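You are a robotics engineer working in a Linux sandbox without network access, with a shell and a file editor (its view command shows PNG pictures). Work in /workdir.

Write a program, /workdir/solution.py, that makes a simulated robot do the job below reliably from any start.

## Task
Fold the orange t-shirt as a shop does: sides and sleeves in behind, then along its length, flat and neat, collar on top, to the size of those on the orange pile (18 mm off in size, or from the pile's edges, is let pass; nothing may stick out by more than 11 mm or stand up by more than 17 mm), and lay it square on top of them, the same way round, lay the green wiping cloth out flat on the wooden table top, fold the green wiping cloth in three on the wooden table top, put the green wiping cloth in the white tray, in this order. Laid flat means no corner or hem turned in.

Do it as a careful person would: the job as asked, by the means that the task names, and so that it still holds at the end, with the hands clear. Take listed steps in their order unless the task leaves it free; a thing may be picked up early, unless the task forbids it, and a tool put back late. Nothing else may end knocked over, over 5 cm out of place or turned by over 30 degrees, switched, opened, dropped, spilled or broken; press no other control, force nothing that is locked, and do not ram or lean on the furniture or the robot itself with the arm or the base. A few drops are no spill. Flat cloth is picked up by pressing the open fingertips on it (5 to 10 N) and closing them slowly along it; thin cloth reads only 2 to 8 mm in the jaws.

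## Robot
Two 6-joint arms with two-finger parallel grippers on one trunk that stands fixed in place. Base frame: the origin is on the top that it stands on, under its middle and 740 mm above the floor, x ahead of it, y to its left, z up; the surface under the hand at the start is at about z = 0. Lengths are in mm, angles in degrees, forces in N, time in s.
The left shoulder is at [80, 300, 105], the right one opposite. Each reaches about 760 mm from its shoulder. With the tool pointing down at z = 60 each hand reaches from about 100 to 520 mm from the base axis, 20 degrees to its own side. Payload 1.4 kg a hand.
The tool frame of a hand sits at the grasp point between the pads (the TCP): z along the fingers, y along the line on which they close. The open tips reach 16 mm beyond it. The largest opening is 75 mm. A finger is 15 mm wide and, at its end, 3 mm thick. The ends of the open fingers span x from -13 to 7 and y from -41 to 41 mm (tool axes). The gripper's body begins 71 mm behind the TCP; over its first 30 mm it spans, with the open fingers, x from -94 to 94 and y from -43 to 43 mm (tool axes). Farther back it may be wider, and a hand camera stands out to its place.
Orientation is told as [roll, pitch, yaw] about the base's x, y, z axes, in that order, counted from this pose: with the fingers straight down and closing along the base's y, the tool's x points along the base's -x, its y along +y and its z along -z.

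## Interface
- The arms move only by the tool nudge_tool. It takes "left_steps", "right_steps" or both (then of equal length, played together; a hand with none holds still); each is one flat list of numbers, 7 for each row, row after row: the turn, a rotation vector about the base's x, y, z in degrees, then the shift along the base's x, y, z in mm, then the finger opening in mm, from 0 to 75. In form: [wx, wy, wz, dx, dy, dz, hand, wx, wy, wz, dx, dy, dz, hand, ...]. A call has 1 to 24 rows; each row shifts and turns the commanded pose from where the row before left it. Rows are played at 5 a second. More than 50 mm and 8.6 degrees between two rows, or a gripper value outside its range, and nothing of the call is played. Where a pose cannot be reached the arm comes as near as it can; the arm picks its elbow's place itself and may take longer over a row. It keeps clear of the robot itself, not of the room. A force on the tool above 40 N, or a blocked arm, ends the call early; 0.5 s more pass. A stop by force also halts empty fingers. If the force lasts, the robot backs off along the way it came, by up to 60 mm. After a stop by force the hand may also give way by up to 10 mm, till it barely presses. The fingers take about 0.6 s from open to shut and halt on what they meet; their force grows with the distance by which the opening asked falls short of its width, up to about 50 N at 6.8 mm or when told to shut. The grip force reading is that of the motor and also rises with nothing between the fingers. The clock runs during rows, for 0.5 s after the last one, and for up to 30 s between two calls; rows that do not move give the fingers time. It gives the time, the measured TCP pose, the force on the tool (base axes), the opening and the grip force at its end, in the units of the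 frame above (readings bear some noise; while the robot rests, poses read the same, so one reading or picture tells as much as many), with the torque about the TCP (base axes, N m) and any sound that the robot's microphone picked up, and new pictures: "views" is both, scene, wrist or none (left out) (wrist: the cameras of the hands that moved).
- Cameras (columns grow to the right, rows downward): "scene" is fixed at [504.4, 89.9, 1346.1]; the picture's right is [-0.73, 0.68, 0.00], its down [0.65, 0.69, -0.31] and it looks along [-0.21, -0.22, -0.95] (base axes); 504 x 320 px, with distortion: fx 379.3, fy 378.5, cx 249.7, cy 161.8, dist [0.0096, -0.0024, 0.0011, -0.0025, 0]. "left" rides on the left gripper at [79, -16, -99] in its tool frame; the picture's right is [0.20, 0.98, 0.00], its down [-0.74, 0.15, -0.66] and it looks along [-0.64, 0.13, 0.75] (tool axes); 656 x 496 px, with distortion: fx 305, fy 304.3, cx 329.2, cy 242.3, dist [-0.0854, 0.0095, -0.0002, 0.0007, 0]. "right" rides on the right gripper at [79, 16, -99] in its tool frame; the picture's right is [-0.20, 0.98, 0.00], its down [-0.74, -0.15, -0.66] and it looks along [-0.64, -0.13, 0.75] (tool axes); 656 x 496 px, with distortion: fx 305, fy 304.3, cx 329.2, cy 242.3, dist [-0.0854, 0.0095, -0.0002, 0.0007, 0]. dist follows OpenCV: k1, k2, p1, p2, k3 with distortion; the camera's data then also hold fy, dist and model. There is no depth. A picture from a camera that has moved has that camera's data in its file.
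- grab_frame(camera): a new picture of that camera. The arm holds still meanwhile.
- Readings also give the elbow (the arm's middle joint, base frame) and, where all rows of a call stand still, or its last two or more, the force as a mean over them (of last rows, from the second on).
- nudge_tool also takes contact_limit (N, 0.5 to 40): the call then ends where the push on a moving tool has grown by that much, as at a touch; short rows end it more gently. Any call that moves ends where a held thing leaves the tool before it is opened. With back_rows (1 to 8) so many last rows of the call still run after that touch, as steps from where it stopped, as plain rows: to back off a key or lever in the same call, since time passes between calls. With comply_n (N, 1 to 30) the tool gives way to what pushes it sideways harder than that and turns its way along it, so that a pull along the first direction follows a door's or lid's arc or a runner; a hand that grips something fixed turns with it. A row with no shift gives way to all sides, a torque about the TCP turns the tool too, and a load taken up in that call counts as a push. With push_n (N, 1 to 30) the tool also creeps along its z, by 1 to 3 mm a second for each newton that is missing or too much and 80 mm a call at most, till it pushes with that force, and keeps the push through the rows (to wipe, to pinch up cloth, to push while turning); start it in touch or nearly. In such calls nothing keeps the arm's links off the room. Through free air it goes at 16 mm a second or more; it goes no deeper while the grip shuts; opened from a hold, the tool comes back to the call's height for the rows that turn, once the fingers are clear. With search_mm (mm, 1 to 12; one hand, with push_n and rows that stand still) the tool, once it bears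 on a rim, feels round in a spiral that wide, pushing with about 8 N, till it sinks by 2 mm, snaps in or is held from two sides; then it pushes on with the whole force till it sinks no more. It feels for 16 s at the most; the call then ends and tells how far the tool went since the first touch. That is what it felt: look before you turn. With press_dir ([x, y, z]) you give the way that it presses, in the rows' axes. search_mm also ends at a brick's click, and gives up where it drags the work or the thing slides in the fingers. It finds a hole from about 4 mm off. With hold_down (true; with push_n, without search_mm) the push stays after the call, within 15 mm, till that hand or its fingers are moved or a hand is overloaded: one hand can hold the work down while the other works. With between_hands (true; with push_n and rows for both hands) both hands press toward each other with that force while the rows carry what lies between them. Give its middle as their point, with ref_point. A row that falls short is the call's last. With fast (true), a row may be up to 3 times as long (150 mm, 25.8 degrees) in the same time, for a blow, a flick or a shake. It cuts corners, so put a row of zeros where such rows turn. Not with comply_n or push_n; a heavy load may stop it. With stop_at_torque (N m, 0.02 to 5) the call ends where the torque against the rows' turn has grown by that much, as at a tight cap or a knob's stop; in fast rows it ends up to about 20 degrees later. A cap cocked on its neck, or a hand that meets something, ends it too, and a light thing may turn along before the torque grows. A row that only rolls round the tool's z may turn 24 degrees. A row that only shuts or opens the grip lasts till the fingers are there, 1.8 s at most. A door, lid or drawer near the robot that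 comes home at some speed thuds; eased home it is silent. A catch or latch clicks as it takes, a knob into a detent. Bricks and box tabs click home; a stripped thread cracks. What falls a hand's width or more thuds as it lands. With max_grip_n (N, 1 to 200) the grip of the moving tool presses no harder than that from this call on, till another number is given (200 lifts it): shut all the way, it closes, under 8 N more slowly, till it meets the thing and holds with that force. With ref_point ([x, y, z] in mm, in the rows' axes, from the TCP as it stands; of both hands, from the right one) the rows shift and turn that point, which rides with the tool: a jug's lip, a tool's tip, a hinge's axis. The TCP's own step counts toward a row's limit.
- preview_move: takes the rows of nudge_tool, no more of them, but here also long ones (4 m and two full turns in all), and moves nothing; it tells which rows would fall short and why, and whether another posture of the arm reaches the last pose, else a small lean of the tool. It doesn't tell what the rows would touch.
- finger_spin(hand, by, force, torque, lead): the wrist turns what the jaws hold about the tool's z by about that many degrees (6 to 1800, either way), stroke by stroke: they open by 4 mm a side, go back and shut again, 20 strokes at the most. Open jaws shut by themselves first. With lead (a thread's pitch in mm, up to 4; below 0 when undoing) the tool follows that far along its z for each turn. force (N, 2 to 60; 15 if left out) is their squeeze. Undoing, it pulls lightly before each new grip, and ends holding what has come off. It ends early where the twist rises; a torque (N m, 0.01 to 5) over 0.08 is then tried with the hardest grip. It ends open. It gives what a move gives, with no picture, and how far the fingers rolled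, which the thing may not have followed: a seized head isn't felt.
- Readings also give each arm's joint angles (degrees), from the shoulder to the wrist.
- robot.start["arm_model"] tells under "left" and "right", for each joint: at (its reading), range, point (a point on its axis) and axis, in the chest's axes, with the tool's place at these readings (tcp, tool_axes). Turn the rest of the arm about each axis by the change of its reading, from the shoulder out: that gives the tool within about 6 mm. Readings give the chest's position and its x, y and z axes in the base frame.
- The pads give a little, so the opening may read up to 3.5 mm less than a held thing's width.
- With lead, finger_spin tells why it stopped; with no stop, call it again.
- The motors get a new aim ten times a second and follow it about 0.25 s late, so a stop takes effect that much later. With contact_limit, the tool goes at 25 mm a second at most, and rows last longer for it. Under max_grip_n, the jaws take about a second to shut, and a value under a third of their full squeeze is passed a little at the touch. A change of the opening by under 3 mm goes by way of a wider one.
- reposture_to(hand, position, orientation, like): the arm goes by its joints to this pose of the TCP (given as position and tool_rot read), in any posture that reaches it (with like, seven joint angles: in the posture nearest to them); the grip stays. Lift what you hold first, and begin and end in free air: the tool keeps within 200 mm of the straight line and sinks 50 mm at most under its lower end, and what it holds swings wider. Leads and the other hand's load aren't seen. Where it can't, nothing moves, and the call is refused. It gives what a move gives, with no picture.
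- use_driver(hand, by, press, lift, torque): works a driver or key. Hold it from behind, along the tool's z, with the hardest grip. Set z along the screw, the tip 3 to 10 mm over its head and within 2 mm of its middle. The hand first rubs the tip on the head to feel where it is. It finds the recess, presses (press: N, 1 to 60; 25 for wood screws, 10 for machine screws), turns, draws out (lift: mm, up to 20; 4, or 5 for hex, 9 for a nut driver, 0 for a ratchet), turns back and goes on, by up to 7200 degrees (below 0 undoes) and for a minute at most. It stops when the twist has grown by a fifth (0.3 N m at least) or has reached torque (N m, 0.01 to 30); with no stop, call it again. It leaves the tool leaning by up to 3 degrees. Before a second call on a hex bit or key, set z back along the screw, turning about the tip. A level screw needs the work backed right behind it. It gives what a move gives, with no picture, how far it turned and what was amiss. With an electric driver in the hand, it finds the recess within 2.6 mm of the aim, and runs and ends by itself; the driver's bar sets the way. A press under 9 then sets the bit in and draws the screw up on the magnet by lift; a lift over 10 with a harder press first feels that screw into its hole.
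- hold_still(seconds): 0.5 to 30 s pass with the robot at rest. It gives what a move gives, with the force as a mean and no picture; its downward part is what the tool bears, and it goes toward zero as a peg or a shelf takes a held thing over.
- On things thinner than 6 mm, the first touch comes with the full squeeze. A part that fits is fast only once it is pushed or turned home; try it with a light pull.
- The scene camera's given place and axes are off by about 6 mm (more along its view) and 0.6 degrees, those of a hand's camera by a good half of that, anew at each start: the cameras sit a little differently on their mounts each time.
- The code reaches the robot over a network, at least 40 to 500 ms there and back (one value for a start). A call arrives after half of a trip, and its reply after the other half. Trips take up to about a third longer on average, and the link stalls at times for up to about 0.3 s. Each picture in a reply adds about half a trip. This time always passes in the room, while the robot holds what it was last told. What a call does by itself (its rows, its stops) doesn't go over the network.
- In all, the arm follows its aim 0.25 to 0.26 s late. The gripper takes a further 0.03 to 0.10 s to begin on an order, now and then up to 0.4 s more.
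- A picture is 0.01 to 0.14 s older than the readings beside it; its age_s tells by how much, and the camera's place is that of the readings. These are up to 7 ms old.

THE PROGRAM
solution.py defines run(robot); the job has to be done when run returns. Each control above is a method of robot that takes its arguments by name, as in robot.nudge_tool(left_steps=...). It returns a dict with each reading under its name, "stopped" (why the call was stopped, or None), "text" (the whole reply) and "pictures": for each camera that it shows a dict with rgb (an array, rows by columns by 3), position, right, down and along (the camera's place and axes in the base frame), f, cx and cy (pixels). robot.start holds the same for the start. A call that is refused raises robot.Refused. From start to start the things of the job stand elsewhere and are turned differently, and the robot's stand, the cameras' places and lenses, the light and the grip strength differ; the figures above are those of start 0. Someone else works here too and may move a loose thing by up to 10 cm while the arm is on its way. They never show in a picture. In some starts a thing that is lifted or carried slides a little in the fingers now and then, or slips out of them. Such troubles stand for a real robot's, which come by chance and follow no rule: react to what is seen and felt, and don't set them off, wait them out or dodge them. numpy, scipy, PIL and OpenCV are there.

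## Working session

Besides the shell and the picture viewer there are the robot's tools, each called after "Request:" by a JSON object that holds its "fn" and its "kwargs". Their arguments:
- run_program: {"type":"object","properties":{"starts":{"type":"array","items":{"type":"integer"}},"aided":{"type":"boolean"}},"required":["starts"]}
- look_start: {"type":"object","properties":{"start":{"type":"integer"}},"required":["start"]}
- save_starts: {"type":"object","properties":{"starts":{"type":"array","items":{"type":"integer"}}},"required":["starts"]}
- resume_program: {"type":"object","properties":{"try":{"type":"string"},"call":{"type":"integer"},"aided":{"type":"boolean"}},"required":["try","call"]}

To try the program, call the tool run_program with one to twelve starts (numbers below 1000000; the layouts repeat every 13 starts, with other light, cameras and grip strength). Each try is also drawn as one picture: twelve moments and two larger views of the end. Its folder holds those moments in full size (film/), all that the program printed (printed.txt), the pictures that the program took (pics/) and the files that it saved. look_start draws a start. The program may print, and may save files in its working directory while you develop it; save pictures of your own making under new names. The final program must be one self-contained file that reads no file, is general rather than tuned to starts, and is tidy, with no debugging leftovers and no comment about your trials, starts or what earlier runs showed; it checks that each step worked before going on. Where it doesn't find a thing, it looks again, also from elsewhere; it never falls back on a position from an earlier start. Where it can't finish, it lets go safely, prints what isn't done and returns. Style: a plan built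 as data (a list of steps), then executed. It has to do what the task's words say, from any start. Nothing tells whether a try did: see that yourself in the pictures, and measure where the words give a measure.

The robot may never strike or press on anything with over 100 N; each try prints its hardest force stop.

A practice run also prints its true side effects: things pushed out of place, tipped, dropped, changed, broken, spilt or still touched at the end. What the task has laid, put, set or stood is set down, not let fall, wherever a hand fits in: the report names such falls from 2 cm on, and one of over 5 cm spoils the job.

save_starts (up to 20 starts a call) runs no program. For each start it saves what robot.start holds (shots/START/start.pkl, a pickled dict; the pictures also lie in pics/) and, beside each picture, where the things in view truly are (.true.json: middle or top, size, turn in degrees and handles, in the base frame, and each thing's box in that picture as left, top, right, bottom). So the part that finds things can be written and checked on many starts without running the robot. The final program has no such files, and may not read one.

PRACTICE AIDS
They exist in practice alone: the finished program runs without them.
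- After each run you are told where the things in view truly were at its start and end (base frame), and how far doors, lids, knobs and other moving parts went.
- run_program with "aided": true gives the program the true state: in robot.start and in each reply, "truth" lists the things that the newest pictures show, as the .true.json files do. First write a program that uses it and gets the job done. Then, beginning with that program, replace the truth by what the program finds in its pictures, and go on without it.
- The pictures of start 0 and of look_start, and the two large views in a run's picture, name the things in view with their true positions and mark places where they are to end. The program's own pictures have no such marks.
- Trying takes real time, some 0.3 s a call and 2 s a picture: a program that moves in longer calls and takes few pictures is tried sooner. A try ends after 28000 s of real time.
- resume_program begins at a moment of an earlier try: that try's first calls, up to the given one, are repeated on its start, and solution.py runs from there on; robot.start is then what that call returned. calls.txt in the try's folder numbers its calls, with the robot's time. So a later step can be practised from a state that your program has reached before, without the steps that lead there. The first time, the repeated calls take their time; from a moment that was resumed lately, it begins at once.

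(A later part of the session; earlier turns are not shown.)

Request:
{"fn": "run_program", "kwargs": {"starts": [0,1,2,3,4,5,6,7,8,9,10,11], "aided": true}}

```text
start 0: the program ran to its end; ended at 419 s after 301 calls; force stops 0; side effects: camp tee on the floor; picture: runs/018_start0/film.png
truly, at the start (base frame, mm): orange t-shirt middle [423.0, -229.0, 2.0], its own corners (two of the hem, then the upper outer ends) [[686.0, -51.0, 2.0], [679.0, -416.0, 3.0], [291.0, -501.0, 3.0], [301.0, 48.0, 3.0]], the middle of its top edge [199.0, -225.0, 2.0], 100% lying open; green wiping cloth middle [230.0, -614.0, 20.0], its own corners [[243.0, -724.0, 3.0], [199.0, -675.0, 1.0], [108.0, -598.0, 4.0], [307.0, -653.0, 1.0]], 28% lying open; wooden table top top [340.0, -159.0, 0.0], turned 90.0 degrees; wiper tray top [265.0, 266.0, 4.0], turned 76.0 degrees; white tray middle [265.0, 266.0, 13.0], turned 76.0 degrees; folded orange t-shirt middle [554.0, 129.0, 31.0], turned 83.0 degrees; folded orange t-shirt middle [557.0, 143.0, 10.0], turned 80.0 degrees
truly, at the end (base frame, mm): orange t-shirt middle [771.0, -236.0, -716.0], its own corners (two of the hem, then the upper outer ends) [[683.0, -299.0, -737.0], [764.0, -378.0, -733.0], [686.0, -301.0, -706.0], [667.0, -272.0, -733.0]], the middle of its top edge [720.0, -106.0, -732.0], 24% lying open; green wiping cloth middle [353.0, -240.0, 7.0], its own corners [[399.0, -106.0, 6.0], [292.0, -53.0, 12.0], [453.0, -325.0, 47.0], [373.0, -447.0, 1.0]], 51% lying open; wooden table top top [340.0, -159.0, 0.0], turned 90.0 degrees; wiper tray top [265.0, 266.0, 4.0], turned 76.0 degrees; white tray middle [265.0, 266.0, 13.0], turned 76.0 degrees; folded orange t-shirt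 middle [554.0, 129.0, 31.0], turned 83.0 degrees; folded orange t-shirt middle [557.0, 143.0, 10.0], turned 80.0 degrees

start 1: the program ran to its end; ended at 159 s after 139 calls; force stops 1, the hardest at 40 N; side effects: none; picture: runs/018_start1/film.png
truly, at the start (base frame, mm): orange t-shirt middle [441.0, -249.0, 2.0], its own corners (two of the hem, then the upper outer ends) [[701.0, -67.0, 2.0], [701.0, -431.0, 3.0], [314.0, -524.0, 3.0], [314.0, 26.0, 3.0]], the middle of its top edge [217.0, -249.0, 2.0], 100% lying open; green wiping cloth middle [142.0, -624.0, 16.0], its own corners [[146.0, -738.0, 1.0], [97.0, -679.0, 1.0], [15.0, -573.0, 1.0], [222.0, -669.0, 1.0]], 29% lying open; wooden table top top [340.0, -159.0, 0.0], turned 90.0 degrees; wiper tray top [258.0, 216.0, 4.0], turned -89.0 degrees; white tray middle [258.0, 216.0, 13.0], turned -89.0 degrees; folded orange t-shirt middle [523.0, 164.0, 31.0], turned 100.0 degrees; folded orange t-shirt middle [520.0, 165.0, 10.0], turned 97.0 degrees
truly, at the end (base frame, mm): orange t-shirt middle [545.0, 160.0, 57.0], its own corners (two of the hem, then the upper outer ends) [[442.0, 99.0, 49.0], [453.0, 216.0, 43.0], [500.0, 162.0, 47.0], [549.0, 184.0, 53.0]], the middle of its top edge [443.0, 151.0, 43.0], 26% lying open; green wiping cloth middle [142.0, -624.0, 16.0], its own corners [[146.0, -738.0, 1.0], [97.0, -679.0, 1.0], [15.0, -573.0, 1.0], [222.0, -669.0, 1.0]], 29% lying open; wooden table top top [340.0, -159.0, 0.0], turned 90.0 degrees; wiper tray top [258.0, 216.0, 4.0], turned -89.0 degrees; white tray middle [258.0, 216.0, 13.0], turned -89.0 degrees; folded orange t-shirt middle [521.0, 164.0, 31.0], turned 101.0 degrees; folded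 orange t-shirt middle [519.0, 166.0, 10.0], turned 98.0 degrees

start 2: the program ran to its end; ended at 139 s after 116 calls; force stops 0; side effects: none; picture: runs/018_start2/film.png
truly, at the start (base frame, mm): orange t-shirt middle [441.0, -249.0, 2.0], its own corners (two of the hem, then the upper outer ends) [[701.0, -67.0, 2.0], [701.0, -431.0, 3.0], [314.0, -524.0, 3.0], [314.0, 26.0, 3.0]], the middle of its top edge [217.0, -249.0, 2.0], 100% lying open; green wiping cloth middle [171.0, -631.0, 16.0], its own corners [[224.0, -726.0, 1.0], [159.0, -712.0, 1.0], [66.0, -648.0, 1.0], [236.0, -661.0, 3.0]], 27% lying open; wooden table top top [340.0, -159.0, 0.0], turned 90.0 degrees; wiper tray top [258.0, 222.0, 4.0], turned 109.0 degrees; white tray middle [258.0, 222.0, 13.0], turned 109.0 degrees; folded orange t-shirt middle [573.0, 213.0, 31.0], turned 93.0 degrees; folded orange t-shirt middle [573.0, 219.0, 10.0], turned 91.0 degrees
truly, at the end (base frame, mm): orange t-shirt middle [616.0, 219.0, 63.0], its own corners (two of the hem, then the upper outer ends) [[477.0, 176.0, 46.0], [504.0, 278.0, 46.0], [608.0, 187.0, 53.0], [583.0, 216.0, 58.0]], the middle of its top edge [567.0, 254.0, 73.0], 23% lying open; green wiping cloth middle [171.0, -631.0, 16.0], its own corners [[224.0, -726.0, 1.0], [159.0, -712.0, 1.0], [66.0, -648.0, 1.0], [236.0, -661.0, 3.0]], 27% lying open; wooden table top top [340.0, -159.0, 0.0], turned 90.0 degrees; wiper tray top [258.0, 222.0, 4.0], turned 109.0 degrees; white tray middle [258.0, 222.0, 13.0], turned 109.0 degrees; folded orange t-shirt middle [569.0, 215.0, 31.0], turned 95.0 degrees; folded orange t-shirt middle [567.0, 220.0, 10.0], turned 92.0 degrees

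start 3: the program ran to its end; ended at 209 s after 186 calls; force stops 8, the hardest at 65 N; side effects: none; picture: runs/018_start3/film.png
truly, at the start (base frame, mm): orange t-shirt middle [391.0, -249.0, 2.0], its own corners (two of the hem, then the upper outer ends) [[651.0, -67.0, 2.0], [651.0, -431.0, 3.0], [264.0, -524.0, 3.0], [264.0, 26.0, 3.0]], the middle of its top edge [167.0, -249.0, 2.0], 100% lying open; green wiping cloth middle [98.0, -620.0, 20.0], its own corners [[127.0, -715.0, 5.0], [67.0, -678.0, 1.0], [-25.0, -602.0, 4.0], [180.0, -660.0, 1.0]], 23% lying open; wooden table top top [290.0, -159.0, 0.0], turned 90.0 degrees; wiper tray top [240.0, 226.0, 4.0], turned 90.0 degrees; white tray middle [240.0, 226.0, 13.0], turned 90.0 degrees; folded orange t-shirt middle [515.0, 91.0, 31.0], turned 91.0 degrees; folded orange t-shirt middle [518.0, 99.0, 10.0], turned 89.0 degrees
truly, at the end (base frame, mm): orange t-shirt middle [528.0, 49.0, 44.0], its own corners (two of the hem, then the upper outer ends) [[496.0, -130.0, 6.0], [388.0, -21.0, 20.0], [609.0, 222.0, 1.0], [573.0, -48.0, 14.0]], the middle of its top edge [422.0, 102.0, 43.0], 39% lying open; green wiping cloth middle [98.0, -620.0, 20.0], its own corners [[127.0, -715.0, 5.0], [67.0, -678.0, 1.0], [-25.0, -602.0, 4.0], [180.0, -660.0, 1.0]], 23% lying open; wooden table top top [290.0, -159.0, 0.0], turned 90.0 degrees; wiper tray top [240.0, 226.0, 4.0], turned 90.0 degrees; white tray middle [240.0, 226.0, 13.0], turned 90.0 degrees; folded orange t-shirt middle [515.0, 91.0, 31.0], turned 91.0 degrees; folded orange t-shirt middle [517.0, 99.0, 10.0], turned 88.0 degrees

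start 4: the program ran to its end; ended at 432 s after 287 calls; force stops 0; side effects: camp tee on the floor; wiper tray was pushed out of place; wiper tray was dropped, not set down; picture: runs/018_start4/film.png
truly, at the start (base frame, mm): orange t-shirt middle [441.0, -249.0, 2.0], its own corners (two of the hem, then the upper outer ends) [[701.0, -67.0, 2.0], [701.0, -431.0, 3.0], [314.0, -524.0, 3.0], [314.0, 26.0, 3.0]], the middle of its top edge [217.0, -249.0, 2.0], 100% lying open; green wiping cloth middle [200.0, -637.0, 19.0], its own corners [[201.0, -751.0, 8.0], [160.0, -697.0, 1.0], [101.0, -624.0, 1.0], [304.0, -678.0, 1.0]], 27% lying open; wooden table top top [340.0, -159.0, 0.0], turned 90.0 degrees; wiper tray top [267.0, 240.0, 4.0], turned -77.0 degrees; white tray middle [267.0, 240.0, 13.0], turned -77.0 degrees; folded orange t-shirt middle [566.0, 133.0, 31.0], turned 94.0 degrees; folded orange t-shirt middle [566.0, 139.0, 10.0], turned 91.0 degrees
truly, at the end (base frame, mm): orange t-shirt middle [814.0, -292.0, -720.0], its own corners (two of the hem, then the upper outer ends) [[893.0, -170.0, -738.0], [901.0, -320.0, -738.0], [914.0, -285.0, -739.0], [818.0, -185.0, -739.0]], the middle of its top edge [668.0, -271.0, -738.0], 29% lying open; green wiping cloth middle [318.0, -343.0, 10.0], its own corners [[318.0, -465.0, 12.0], [386.0, -484.0, 4.0], [300.0, -115.0, 27.0], [357.0, -255.0, 32.0]], 48% lying open; wooden table top top [340.0, -159.0, 0.0], turned 90.0 degrees; wiper tray top [401.0, -87.0, 4.0], turned -66.0 degrees; folded orange t-shirt middle [570.0, 133.0, 31.0], turned 96.0 degrees; folded orange t-shirt middle [566.0, 139.0, 10.0], turned 91.0 degrees

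start 5: the program ran to its end; ended at 168 s after 133 calls; force stops 0; side effects: none; picture: runs/018_start5/film.png
truly, at the start (base frame, mm): orange t-shirt middle [441.0, -249.0, 2.0], its own corners (two of the hem, then the upper outer ends) [[701.0, -67.0, 2.0], [701.0, -431.0, 3.0], [314.0, -524.0, 3.0], [314.0, 26.0, 3.0]], the middle of its top edge [217.0, -249.0, 2.0], 100% lying open; green wiping cloth middle [137.0, -631.0, 19.0], its own corners [[176.0, -738.0, 6.0], [123.0, -707.0, 1.0], [35.0, -634.0, 1.0], [247.0, -623.0, 1.0]], 27% lying open; wooden table top top [340.0, -159.0, 0.0], turned 90.0 degrees; wiper tray top [290.0, 226.0, 4.0], turned 90.0 degrees; white tray middle [290.0, 226.0, 13.0], turned 90.0 degrees; folded orange t-shirt middle [556.0, 151.0, 31.0], turned 104.0 degrees; folded orange t-shirt middle [554.0, 153.0, 10.0], turned 101.0 degrees
truly, at the end (base frame, mm): orange t-shirt middle [582.0, 165.0, 54.0], its own corners (two of the hem, then the upper outer ends) [[487.0, 74.0, 49.0], [466.0, 232.0, 48.0], [585.0, 143.0, 47.0], [560.0, 187.0, 51.0]], the middle of its top edge [467.0, 143.0, 49.0], 28% lying open; green wiping cloth middle [137.0, -631.0, 19.0], its own corners [[176.0, -738.0, 6.0], [123.0, -707.0, 1.0], [35.0, -634.0, 1.0], [247.0, -623.0, 1.0]], 27% lying open; wooden table top top [340.0, -159.0, 0.0], turned 90.0 degrees; white tray middle [290.0, 226.0, 13.0], turned 90.0 degrees; folded orange t-shirt middle [555.0, 150.0, 31.0], turned 103.0 degrees; folded orange t-shirt middle [553.0, 152.0, 10.0], turned 101.0 degrees

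start 6: the program ran to its end; ended at 420 s after 262 calls; force stops 1, the hardest at 40 N; side effects: camp tee on the floor; picture: runs/018_start6/film.png
truly, at the start (base frame, mm): orange t-shirt middle [441.0, -249.0, 2.0], its own corners (two of the hem, then the upper outer ends) [[701.0, -67.0, 2.0], [701.0, -431.0, 3.0], [314.0, -524.0, 3.0], [314.0, 26.0, 3.0]], the middle of its top edge [217.0, -249.0, 2.0], 100% lying open; green wiping cloth middle [216.0, -639.0, 17.0], its own corners [[221.0, -756.0, 8.0], [186.0, -708.0, 1.0], [104.0, -635.0, 1.0], [313.0, -668.0, 2.0]], 30% lying open; wooden table top top [340.0, -159.0, 0.0], turned 90.0 degrees; wiper tray top [251.0, 267.0, 4.0], turned -92.0 degrees; white tray middle [251.0, 267.0, 13.0], turned -92.0 degrees; folded orange t-shirt middle [524.0, 190.0, 31.0], turned 86.0 degrees; folded orange t-shirt middle [526.0, 201.0, 10.0], turned 84.0 degrees
truly, at the end (base frame, mm): green wiping cloth middle [327.0, -272.0, 6.0], its own corners [[484.0, -323.0, 1.0], [350.0, -471.0, 18.0], [384.0, -160.0, 9.0], [219.0, -79.0, 1.0]], 62% lying open; wooden table top top [340.0, -159.0, 0.0], turned 90.0 degrees; wiper tray top [251.0, 267.0, 4.0], turned -92.0 degrees; white tray middle [251.0, 267.0, 13.0], turned -92.0 degrees; folded orange t-shirt middle [524.0, 190.0, 31.0], turned 86.0 degrees; folded orange t-shirt middle [526.0, 201.0, 10.0], turned 84.0 degrees

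start 7: the program ran to its end; ended at 80 s after 70 calls; force stops 0; side effects: none; picture: runs/018_start7/film.png
truly, at the start (base frame, mm): orange t-shirt middle [441.0, -249.0, 2.0], its own corners (two of the hem, then the upper outer ends) [[701.0, -67.0, 2.0], [701.0, -431.0, 3.0], [314.0, -524.0, 3.0], [314.0, 26.0, 3.0]], the middle of its top edge [217.0, -249.0, 2.0], 100% lying open; green wiping cloth middle [178.0, -642.0, 19.0], its own corners [[216.0, -750.0, 1.0], [147.0, -708.0, 1.0], [57.0, -626.0, 1.0], [262.0, -684.0, 1.0]], 28% lying open; wooden table top top [340.0, -159.0, 0.0], turned 90.0 degrees; wiper tray top [290.0, 226.0, 4.0], turned 90.0 degrees; white tray middle [290.0, 226.0, 13.0], turned 90.0 degrees; folded orange t-shirt middle [574.0, 187.0, 31.0], turned 94.0 degrees; folded orange t-shirt middle [573.0, 193.0, 10.0], turned 91.0 degrees
truly, at the end (base frame, mm): orange t-shirt middle [563.0, -153.0, 13.0], its own corners (two of the hem, then the upper outer ends) [[650.0, -35.0, 6.0], [696.0, -200.0, 13.0], [584.0, -143.0, 4.0], [596.0, -197.0, 25.0]], the middle of its top edge [671.0, -120.0, 6.0], 28% lying open; green wiping cloth middle [178.0, -642.0, 19.0], its own corners [[216.0, -750.0, 1.0], [147.0, -708.0, 1.0], [57.0, -626.0, 1.0], [262.0, -684.0, 1.0]], 28% lying open; wooden table top top [340.0, -159.0, 0.0], turned 90.0 degrees; wiper tray top [290.0, 226.0, 4.0], turned 90.0 degrees; white tray middle [290.0, 226.0, 13.0], turned 90.0 degrees; folded orange t-shirt middle [574.0, 187.0, 31.0], turned 94.0 degrees; folded orange t-shirt middle [573.0, 193.0, 10.0], turned 91.0 degrees

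start 8: the program ran to its end; ended at 409 s after 246 calls; force stops 1, the hardest at 40 N; side effects: camp tee on the floor; picture: runs/018_start8/film.png
truly, at the start (base frame, mm): orange t-shirt middle [401.0, -233.0, 2.0], its own corners (two of the hem, then the upper outer ends) [[662.0, -52.0, 2.0], [659.0, -417.0, 3.0], [272.0, -506.0, 3.0], [276.0, 42.0, 3.0]], the middle of its top edge [177.0, -231.0, 2.0], 100% lying open; green wiping cloth middle [136.0, -647.0, 18.0], its own corners [[155.0, -756.0, 9.0], [110.0, -717.0, 1.0], [3.0, -608.0, 6.0], [206.0, -686.0, 6.0]], 27% lying open; wooden table top top [290.0, -159.0, 0.0], turned 90.0 degrees; wiper tray top [240.0, 226.0, 4.0], turned 90.0 degrees; folded orange t-shirt middle [500.0, 212.0, 31.0], turned 91.0 degrees; folded orange t-shirt middle [502.0, 220.0, 10.0], turned 89.0 degrees; white tray middle [240.0, 226.0, 13.0], turned 90.0 degrees
truly, at the end (base frame, mm): orange t-shirt middle [894.0, -324.0, -723.0], its own corners (two of the hem, then the upper outer ends) [[1079.0, -263.0, -738.0], [819.0, -434.0, -739.0], [883.0, -336.0, -739.0], [924.0, -161.0, -739.0]], the middle of its top edge [743.0, -346.0, -731.0], 34% lying open; green wiping cloth middle [407.0, -314.0, 5.0], its own corners [[430.0, -116.0, 7.0], [250.0, -182.0, 14.0], [396.0, -519.0, 1.0], [547.0, -439.0, 35.0]], 77% lying open; wooden table top top [290.0, -159.0, 0.0], turned 90.0 degrees; wiper tray top [240.0, 226.0, 4.0], turned 90.0 degrees; white tray middle [240.0, 226.0, 13.0], turned 90.0 degrees; folded orange t-shirt middle [500.0, 212.0, 31.0], turned 91.0 degrees; folded orange t-shirt middle [502.0, 220.0, 10.0], turned 89.0 degrees

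start 9: the program ran to its end; ended at 468 s after 309 calls; force stops 0; side effects: camp tee on the floor; picture: runs/018_start9/film.png
truly, at the start (base frame, mm): orange t-shirt middle [391.0, -249.0, 2.0], its own corners (two of the hem, then the upper outer ends) [[651.0, -67.0, 2.0], [651.0, -431.0, 3.0], [264.0, -524.0, 3.0], [264.0, 26.0, 3.0]], the middle of its top edge [167.0, -249.0, 2.0], 100% lying open; green wiping cloth middle [108.0, -633.0, 19.0], its own corners [[140.0, -733.0, 1.0], [83.0, -700.0, 1.0], [9.0, -638.0, 3.0], [177.0, -663.0, 3.0]], 27% lying open; wooden table top top [290.0, -159.0, 0.0], turned 90.0 degrees; wiper tray top [240.0, 226.0, 4.0], turned 90.0 degrees; folded orange t-shirt middle [502.0, 145.0, 31.0], turned 99.0 degrees; white tray middle [240.0, 226.0, 13.0], turned 90.0 degrees; folded orange t-shirt middle [499.0, 147.0, 10.0], turned 97.0 degrees
truly, at the end (base frame, mm): orange t-shirt middle [890.0, -298.0, -715.0], its own corners (two of the hem, then the upper outer ends) [[967.0, -304.0, -738.0], [967.0, -361.0, -739.0], [935.0, -418.0, -739.0], [928.0, -174.0, -739.0]], the middle of its top edge [712.0, -333.0, -729.0], 27% lying open; green wiping cloth middle [323.0, -341.0, 11.0], its own corners [[429.0, -193.0, 14.0], [201.0, -253.0, 1.0], [258.0, -326.0, 1.0], [316.0, -510.0, 24.0]], 53% lying open; wooden table top top [290.0, -159.0, 0.0], turned 90.0 degrees; wiper tray top [240.0, 226.0, 4.0], turned 90.0 degrees; white tray middle [240.0, 226.0, 13.0], turned 90.0 degrees; folded orange t-shirt middle [502.0, 145.0, 31.0], turned 99.0 degrees; folded orange t-shirt middle [499.0, 147.0, 10.0], turned 97.0 degrees

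start 10: the program ran to its end; ended at 233 s after 183 calls; force stops 5, the hardest at 59 N; side effects: none; picture: runs/018_start10/film.png
truly, at the start (base frame, mm): orange t-shirt middle [441.0, -249.0, 2.0], its own corners (two of the hem, then the upper outer ends) [[701.0, -67.0, 2.0], [701.0, -431.0, 3.0], [314.0, -524.0, 3.0], [314.0, 26.0, 3.0]], the middle of its top edge [217.0, -249.0, 2.0], 100% lying open; green wiping cloth middle [175.0, -628.0, 16.0], its own corners [[197.0, -733.0, 1.0], [140.0, -693.0, 1.0], [45.0, -611.0, 1.0], [254.0, -658.0, 1.0]], 30% lying open; wooden table top top [340.0, -159.0, 0.0], turned 90.0 degrees; wiper tray top [290.0, 226.0, 4.0], turned 90.0 degrees; white tray middle [290.0, 226.0, 13.0], turned 90.0 degrees; folded orange t-shirt middle [552.0, 226.0, 31.0], turned 97.0 degrees; folded orange t-shirt middle [550.0, 230.0, 10.0], turned 94.0 degrees
truly, at the end (base frame, mm): orange t-shirt middle [601.0, 184.0, 46.0], its own corners (two of the hem, then the upper outer ends) [[711.0, 1.0, 14.0], [597.0, 67.0, 20.0], [600.0, 238.0, 56.0], [590.0, 197.0, 59.0]], the middle of its top edge [460.0, 237.0, 43.0], 32% lying open; green wiping cloth middle [175.0, -628.0, 16.0], its own corners [[197.0, -733.0, 1.0], [140.0, -693.0, 1.0], [45.0, -611.0, 1.0], [254.0, -658.0, 1.0]], 30% lying open; wooden table top top [340.0, -159.0, 0.0], turned 90.0 degrees; wiper tray top [290.0, 226.0, 4.0], turned 90.0 degrees; white tray middle [290.0, 226.0, 13.0], turned 90.0 degrees; folded orange t-shirt middle [552.0, 226.0, 31.0], turned 97.0 degrees; folded orange t-shirt middle [550.0, 230.0, 10.0], turned 94.0 degrees

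start 11: the program ran to its end; ended at 510 s after 327 calls; force stops 0; side effects: camp tee on the floor; picture: runs/018_start11/film.png
truly, at the start (base frame, mm): orange t-shirt middle [441.0, -249.0, 2.0], its own corners (two of the hem, then the upper outer ends) [[701.0, -67.0, 2.0], [701.0, -431.0, 3.0], [314.0, -524.0, 3.0], [314.0, 26.0, 3.0]], the middle of its top edge [217.0, -249.0, 2.0], 100% lying open; green wiping cloth middle [232.0, -627.0, 16.0], its own corners [[232.0, -738.0, 1.0], [195.0, -689.0, 1.0], [113.0, -564.0, 1.0], [323.0, -657.0, 4.0]], 30% lying open; wooden table top top [340.0, -159.0, 0.0], turned 90.0 degrees; wiper tray top [290.0, 226.0, 4.0], turned 90.0 degrees; white tray middle [290.0, 226.0, 13.0], turned 90.0 degrees; folded orange t-shirt middle [548.0, 145.0, 31.0], turned 94.0 degrees; folded orange t-shirt middle [547.0, 151.0, 10.0], turned 92.0 degrees
truly, at the end (base frame, mm): orange t-shirt middle [804.0, -196.0, -721.0], its own corners (two of the hem, then the upper outer ends) [[826.0, -251.0, -738.0], [828.0, -340.0, -739.0], [743.0, -287.0, -739.0], [893.0, -116.0, -739.0]], the middle of its top edge [672.0, -224.0, -728.0], 27% lying open; green wiping cloth middle [269.0, 221.0, 14.0], its own corners [[228.0, 269.0, 5.0], [313.0, 142.0, 8.0], [277.0, 82.0, 10.0], [220.0, 257.0, 5.0]], 29% lying open; wooden table top top [340.0, -159.0, 0.0], turned 90.0 degrees; wiper tray top [290.0, 226.0, 4.0], turned 90.0 degrees; white tray middle [290.0, 226.0, 13.0], turned 90.0 degrees; folded orange t-shirt middle [548.0, 145.0, 31.0], turned 94.0 degrees; folded orange t-shirt middle [547.0, 151.0, 10.0], turned 92.0 degrees
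```

```bash
cd /workdir; cat tools/seq.py tools/mont.py; for n in 1 2 3 5 7 10; do echo == $n; ls runs/018_start$n | grep top_ | tr '\n' ' '; echo; grep 'STEP\|SETBACK\|MISS\|^hem\|^packet\|^first\|^jaws\|^strip\|TRUTH' runs/018_start$n/log.txt | cut -c1-230 | sed 's/own_corners.*//' ; done
```

```text
import sys,glob
from PIL import Image, ImageDraw
# usage: seq.py width cols x0,x1,y0,y1 pattern... ; all files in a grid
w=int(sys.argv[1]); cols=int(sys.argv[2]); x0,x1,y0,y1=map(float,sys.argv[3].split(','))
box=[int(v/1.5) for v in (450-y1,760-x1,450-y0,760-x0)]
h=int(w*(box[3]-box[1])/(box[2]-box[0]))
cells=[]
for r in sys.argv[4:]:
    fs=sorted(glob.glob(r)); cells+=fs+[None]*(-len(fs)%cols)
W=Image.new('RGB',(w*cols,h*(len(cells)//cols)))
for k,f in enumerate(cells):
    if f:
        im=Image.open(f).crop(box).resize((w,h),Image.LANCZOS)
        ImageDraw.Draw(im).text((3,3),f.split('/')[-2][9:]+' '+f.split('/')[-1][4:-4],fill=(0,0,255)); W.paste(im,(w*(k%cols),h*(k//cols)))
W.save('/workdir/v/a.png'); print(W.size)
import sys
from PIL import Image, ImageDraw
def mont(files,out,cols=3,w=500):
    import os
    if os.path.exists(out): os.remove(out)
    files=[f for f in files if os.path.exists(f)]
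    ims=[Image.open(f).convert('RGB') for f in files]
    h=max(int(w*i.size[1]/i.size[0]) for i in ims)
    W=Image.new('RGB',(w*cols,h*((len(ims)+cols-1)//cols)))
    for k,(f,i) in enumerate(zip(files,ims)):
        i=i.resize((w,int(w*i.size[1]/i.size[0])),Image.LANCZOS)
        ImageDraw.Draw(i).text((4,4),f.split('/')[-1][:-4],fill=(0,0,255))
        W.paste(i,(w*(k%cols),h*(k//cols)))
    W.save(out)
if __name__=='__main__':
    mont(sys.argv[3:],'/workdir/v/a.png',int(sys.argv[1]),int(sys.argv[2]))
== 1
top_002_s.png top_021_s.png top_040_s.png top_044_s.png top_045_s.png top_068_s.png top_082_s.png top_121_hang.png top_127_laid.png top_139_s.png 
STEP fold_side {'sign': 1, 'drop': 15} call 0
TRUTH 2 1.8 {'centre': [441.0, -249.0, 2.0], 'top_z': 7.0, '
STEP fold_side {'sign': -1, 'drop': 22} call 19
TRUTH 21 23.0 {'centre': [441.0, -280.0, 4.0], 'top_z': 26.0, '
STEP swing_strip {} call 38
TRUTH 40 44.3 {'centre': [442.0, -252.0, 7.0], 'top_z': 26.0, '
strip [ 209.8 -261.4] 0.3 491 198 near 199 far 759 [[99, 99, 99, 98, 100, 100, 99], [99, 101, 99, 98, 100, 101, 101]]
TRUTH 44 52.9 {'centre': [436.0, -201.0, 7.0], 'top_z': 26.0, '
strip [ 217.  -289.3] 20.0 489 198 near 234 far 649 [[102, 100, 98, 98, 100, 103, 102], [96, 99, 100, 100, 100, 101, 102]]
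STEP fold_length {} call 44
TRUTH 45 52.9 {'centre': [436.0, -201.0, 7.0], 'top_z': 26.0, '
jaws {'left': array([30. , 80.3]), 'right': array([ 40.5, -73.7])} 0.48685329729627114 77.0246220905246
hem {'left': 11.746163522721417, 'right': -2.6900433222394327}
STEP turn_round {} call 66
TRUTH 68 76.5 {'centre': [580.0, -143.0, 13.0], 'top_z': 47.0, '
packet [ 588.7 -149.1] 15.5 253 213
STEP stack {} call 80
TRUTH 82 101.0 {'centre': [460.0, -174.0, 13.0], 'top_z': 45.0, '
packet [ 450.2 -184.2] 20.3 246 209
MISS ['left', 'right']
MISS ['left']
jaws {'left': array([65.8, 75. ]), 'right': array([ 85.3, -75. ])} hang 199
first -12.0
TRUTH 139 159.1 {'centre': [545.0, 160.0, 57.0], 'top_z': 81.0, '
== 2
top_002_s.png top_021_s.png top_040_s.png top_044_s.png top_045_s.png top_068_s.png top_082_s.png top_100_hang.png top_106_laid.png top_116_s.png 
STEP fold_side {'sign': 1, 'drop': 15} call 0
TRUTH 2 1.8 {'centre': [441.0, -249.0, 2.0], 'top_z': 7.0, '
STEP fold_side {'sign': -1, 'drop': 22} call 19
TRUTH 21 23.0 {'centre': [442.0, -282.0, 4.0], 'top_z': 27.0, '
STEP swing_strip {} call 38
TRUTH 40 44.0 {'centre': [443.0, -253.0, 7.0], 'top_z': 27.0, '
strip [ 197.2 -254.2] 0.9 494 195 near 185 far 744 [[95, 97, 96, 98, 99, 100, 99], [95, 97, 97, 98, 99, 100, 103]]
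TRUTH 44 52.6 {'centre': [438.0, -209.0, 7.0], 'top_z': 26.0, '
strip [ 201.5 -278.9] 17.8 493 195 near 214 far 649 [[97, 97, 94, 97, 100, 102, 102], [94, 96, 99, 99, 100, 101, 103]]
STEP fold_length {'thickness': 0, 'bite': 24} call 44
TRUTH 45 52.6 {'centre': [438.0, -209.0, 7.0], 'top_z': 26.0, '
jaws {'left': array([30. , 72.9]), 'right': array([ 40. , -69.6])} -0.07014997772578369 71.23371545355947
hem {'left': None, 'right': -25.186707735607456}
STEP turn_round {} call 66
TRUTH 68 77.1 {'centre': [580.0, -151.0, 13.0], 'top_z': 46.0, '
packet [ 575.1 -146.7] 7.7 243 212
STEP stack {'scoop': 30, 'thickness': 9, 'bite': 34} call 80
TRUTH 82 101.3 {'centre': [454.0, -162.0, 13.0], 'top_z': 39.0, '
packet [ 436.7 -165.2] 16.2 241 158
jaws {'left': array([83.2, 75. ]), 'right': array([ 86.7, -75. ])} hang 205
first 4.0
TRUTH 116 138.7 {'centre': [616.0, 219.0, 63.0], 'top_z': 115.0, '
== 3
top_002_s.png top_021_s.png top_040_s.png top_044_s.png top_045_s.png top_068_s.png top_082_s.png top_126_s.png top_168_hang.png top_174_laid.png top_186_s.png 
STEP fold_side {'sign': 1, 'drop': 15} call 0
TRUTH 2 1.9 {'centre': [391.0, -249.0, 2.0], 'top_z': 7.0, '
STEP fold_side {'sign': -1, 'drop': 22} call 19
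TRUTH 21 24.1 {'centre': [391.0, -281.0, 4.0], 'top_z': 26.0, '
STEP swing_strip {} call 38
TRUTH 40 46.5 {'centre': [391.0, -252.0, 7.0], 'top_z': 27.0, '
strip [ 173.7 -246.6] 0.3 499 207 near 161 far 724 [[106, 106, 104, 101, 103, 105, 102], [108, 106, 104, 103, 101, 103, 106]]
TRUTH 44 55.2 {'centre': [400.0, -217.0, 7.0], 'top_z': 26.0, '
strip [ 186.2 -257.4] 11.8 499 210 near 191 far 665 [[109, 107, 105, 105, 104, 105, 104], [106, 108, 106, 104, 105, 107, 108]]
STEP fold_length {'thickness': 7, 'release': (40, 10)} call 44
TRUTH 45 55.2 {'centre': [400.0, -217.0, 7.0], 'top_z': 26.0, '
jaws {'left': array([30. , 86.4]), 'right': array([ 41.8, -82.2])} -1.4954935866164902 84.30503287383553
hem {'left': -9.169806954907756, 'right': -10.185752039405486}
STEP turn_round {} call 66
TRUTH 68 80.1 {'centre': [553.0, -184.0, 14.0], 'top_z': 50.0, '
packet [ 576.7 -175.9] 8.5 257 230
STEP stack {'bite': 24, 'thickness': 8, 'roll': 30} call 80
TRUTH 82 105.7 {'centre': [451.0, -203.0, 13.0], 'top_z': 45.0, '
packet [ 455.2 -196.3] 14.8 250 228
MISS ['left', 'right']
MISS ['right']
MISS ['right']
SETBACK the fingers shut on nothing
STEP stack {'bite': 24, 'thickness': 8, 'roll': 30} call 122
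TRUTH 126 150.2 {'centre': [446.0, -203.0, 13.0], 'top_z': 34.0, '
packet [ 450.3 -195.7] 14.8 248 230
MISS ['left', 'right']
MISS ['left', 'right']
jaws {'left': array([69.1, 75. ]), 'right': array([ 77.2, -75. ])} hang 197
first -12.0
TRUTH 186 208.2 {'centre': [528.0, 49.0, 44.0], 'top_z': 85.0, '
== 5
top_002_s.png top_021_s.png top_039_s.png top_043_s.png top_044_s.png top_076_s.png top_090_s.png top_117_hang.png top_123_laid.png top_133_s.png 
STEP fold_side {'sign': 1, 'drop': 15} call 0
TRUTH 2 1.9 {'centre': [441.0, -249.0, 2.0], 'top_z': 7.0, '
STEP fold_side {'sign': -1, 'drop': 22} call 19
TRUTH 21 25.0 {'centre': [441.0, -280.0, 5.0], 'top_z': 28.0, '
STEP swing_strip {} call 37
TRUTH 39 47.4 {'centre': [442.0, -252.0, 7.0], 'top_z': 29.0, '
strip [ 223.8 -247.7] 0.2 492 208 near 210 far 760 [[104, 105, 103, 105, 105, 106, 104], [106, 105, 103, 101, 103, 108, 108]]
TRUTH 43 56.9 {'centre': [431.0, -204.0, 7.0], 'top_z': 29.0, '
strip [ 226.5 -278.4] 20.2 487 211 near 245 far 643 [[109, 107, 102, 104, 107, 112, 109], [103, 104, 106, 105, 106, 109, 110]]
STEP fold_length {'thickness': 5, 'bite': 18, 'back': 24, 'release': (40, 0)} call 43
TRUTH 44 56.9 {'centre': [431.0, -204.0, 7.0], 'top_z': 29.0, '
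MISS ['left']
jaws {'left': array([33.8, 77.4]), 'right': array([ 34.5, -81.2])} 0.6780258894278433 79.32696693846717
hem {'left': 3.001890044926654, 'right': 2.0534334275791934}
STEP turn_round {} call 74
TRUTH 76 91.7 {'centre': [569.0, -148.0, 13.0], 'top_z': 41.0, '
packet [ 589.  -142.7] 20.0 251 222
STEP stack {'bite': 36, 'outside': 14, 'thickness': 11, 'release': (45, 45)} call 88
TRUTH 90 117.3 {'centre': [449.0, -176.0, 12.0], 'top_z': 46.0, '
packet [ 452.3 -172.9] 10.7 243 227
MISS ['left']
jaws {'left': array([56.6, 75. ]), 'right': array([ 70.2, -75. ])} hang 185
first -12.0
TRUTH 133 167.5 {'centre': [582.0, 165.0, 54.0], 'top_z': 79.0, '
== 7
top_002_s.png top_021_s.png top_040_s.png top_044_s.png top_045_s.png top_068_s.png top_069_s.png top_070_s.png 
STEP fold_side {'sign': 1, 'drop': 15} call 0
TRUTH 2 1.9 {'centre': [441.0, -249.0, 2.0], 'top_z': 7.0, '
STEP fold_side {'sign': -1, 'drop': 22} call 19
TRUTH 21 23.1 {'centre': [442.0, -281.0, 5.0], 'top_z': 29.0, '
STEP swing_strip {} call 38
TRUTH 40 44.0 {'centre': [442.0, -253.0, 7.0], 'top_z': 29.0, '
strip [ 211.6 -258.9] 0.5 501 201 near 201 far 764 [[103, 102, 99, 101, 102, 101, 99], [102, 104, 101, 99, 100, 103, 103]]
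TRUTH 44 53.2 {'centre': [431.0, -202.0, 7.0], 'top_z': 25.0, '
strip [ 217.1 -289.7] 21.3 495 204 near 238 far 641 [[103, 104, 101, 100, 105, 105, 99], [101, 104, 103, 102, 103, 105, 107]]
STEP fold_length {'spin': 90, 'bite': 18, 'release': (30, 40), 'away': 0} call 44
TRUTH 45 53.2 {'centre': [431.0, -202.0, 7.0], 'top_z': 25.0, '
jaws {'left': array([30. , 85.9]), 'right': array([ 41.2, -82.6])} -3.1118755114077814 84.26807063545914
hem {'left': -1.54417112456008, 'right': -12.934336204781829}
STEP turn_round {} call 66
TRUTH 68 78.0 {'centre': [563.0, -153.0, 13.0], 'top_z': 44.0, '
packet [ 573.5 -156.9] 13.2 246 166
SETBACK the packet has no straight fold
STEP turn_round {} call 68
TRUTH 69 78.0 {'centre': [563.0, -153.0, 13.0], 'top_z': 44.0, '
packet [ 573.4 -156.7] 12.9 246 165
SETBACK the packet has no straight fold
TRUTH 70 78.0 {'centre': [563.0, -153.0, 13.0], 'top_z': 44.0, '
== 10
top_002_s.png top_021_s.png top_040_s.png top_044_s.png top_045_s.png top_068_s.png top_082_s.png top_129_s.png top_165_hang.png top_171_laid.png top_183_s.png 
STEP fold_side {'sign': 1, 'drop': 15} call 0
TRUTH 2 2.0 {'centre': [441.0, -249.0, 2.0], 'top_z': 7.0, '
STEP fold_side {'sign': -1, 'drop': 22} call 19
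TRUTH 21 26.8 {'centre': [442.0, -279.0, 4.0], 'top_z': 29.0, '
STEP swing_strip {} call 38
TRUTH 40 51.4 {'centre': [442.0, -251.0, 7.0], 'top_z': 32.0, '
strip [ 234.5 -243.2] 0.6 490 201 near 220 far 764 [[99, 100, 99, 101, 102, 101, 102], [99, 102, 101, 101, 102, 103, 104]]
TRUTH 44 61.3 {'centre': [435.0, -198.0, 7.0], 'top_z': 32.0, '
strip [ 240.4 -273.2] 21.9 490 204 near 257 far 645 [[104, 104, 100, 101, 103, 104, 104], [97, 102, 104, 104, 103, 103, 104]]
STEP fold_length {'spin': 45, 'release': (40, 20)} call 44
TRUTH 45 61.3 {'centre': [435.0, -198.0, 7.0], 'top_z': 32.0, '
jaws {'left': array([30. , 82.3]), 'right': array([ 38.3, -74.4])} -0.06610685947575945 78.34274709085675
hem {'left': -7.472087802071542, 'right': -2.5747825297027305}
STEP turn_round {} call 66
TRUTH 68 88.8 {'centre': [575.0, -142.0, 13.0], 'top_z': 43.0, '
packet [ 603.4 -129.5] 21.6 254 216
STEP stack {'apart': 136, 'drop': 22, 'release': (45, 25)} call 80
TRUTH 82 115.1 {'centre': [452.0, -167.0, 13.0], 'top_z': 40.0, '
packet [ 464.9 -157.7] 17.9 246 210
MISS ['left', 'right']
MISS ['left', 'right']
MISS ['right']
SETBACK the fingers shut on nothing
STEP stack {'apart': 136, 'drop': 22, 'release': (45, 25)} call 125
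TRUTH 129 167.8 {'centre': [447.0, -158.0, 13.0], 'top_z': 40.0, '
packet [ 460.4 -146.2] 4.9 250 219
MISS ['right']
MISS ['right']
jaws {'left': array([60.9, 68. ]), 'right': array([ 70.6, -68. ])} hang 191
first -12.0
TRUTH 183 232.8 {'centre': [601.0, 184.0, 46.0], 'top_z': 83.0, '
```

```bash
cd /workdir; python3 tools/seq.py 330 5 200,760,-380,380 'runs/018_start1/top_068*' >/dev/null; python3 - <<'E'
import glob
from PIL import Image, ImageDraw
rows=[]
for n in (1,2,3,5,7,10):
    fs=sorted(glob.glob(f'runs/018_start{n}/top_*'))[4:]
    fs=[f for f in fs if 'hang' not in f and 'laid' not in f]
    rows.append([fs[0],fs[1],fs[2],fs[-1]])
W=Image.new('RGB',(6*300,4*330))
for i,r in enumerate(rows):
    for j,f in enumerate(r):
        x0,x1,y0,y1=[(190,760,-460,60),(380,760,-330,15),(270,650,-350,-5),(380,760,0,345)][j]
        box=[int(v/1.5) for v in (450-y1,760-x1,450-y0,760-x0)]
        im=Image.open(f).crop(box).resize((300,330),Image.LANCZOS); ImageDraw.Draw(im).text((3,3),f[9:],fill=(0,0,255)); W.paste(im,(i*300,j*330))
W.save('v/a.png')
E
```

```text
(no output)
```

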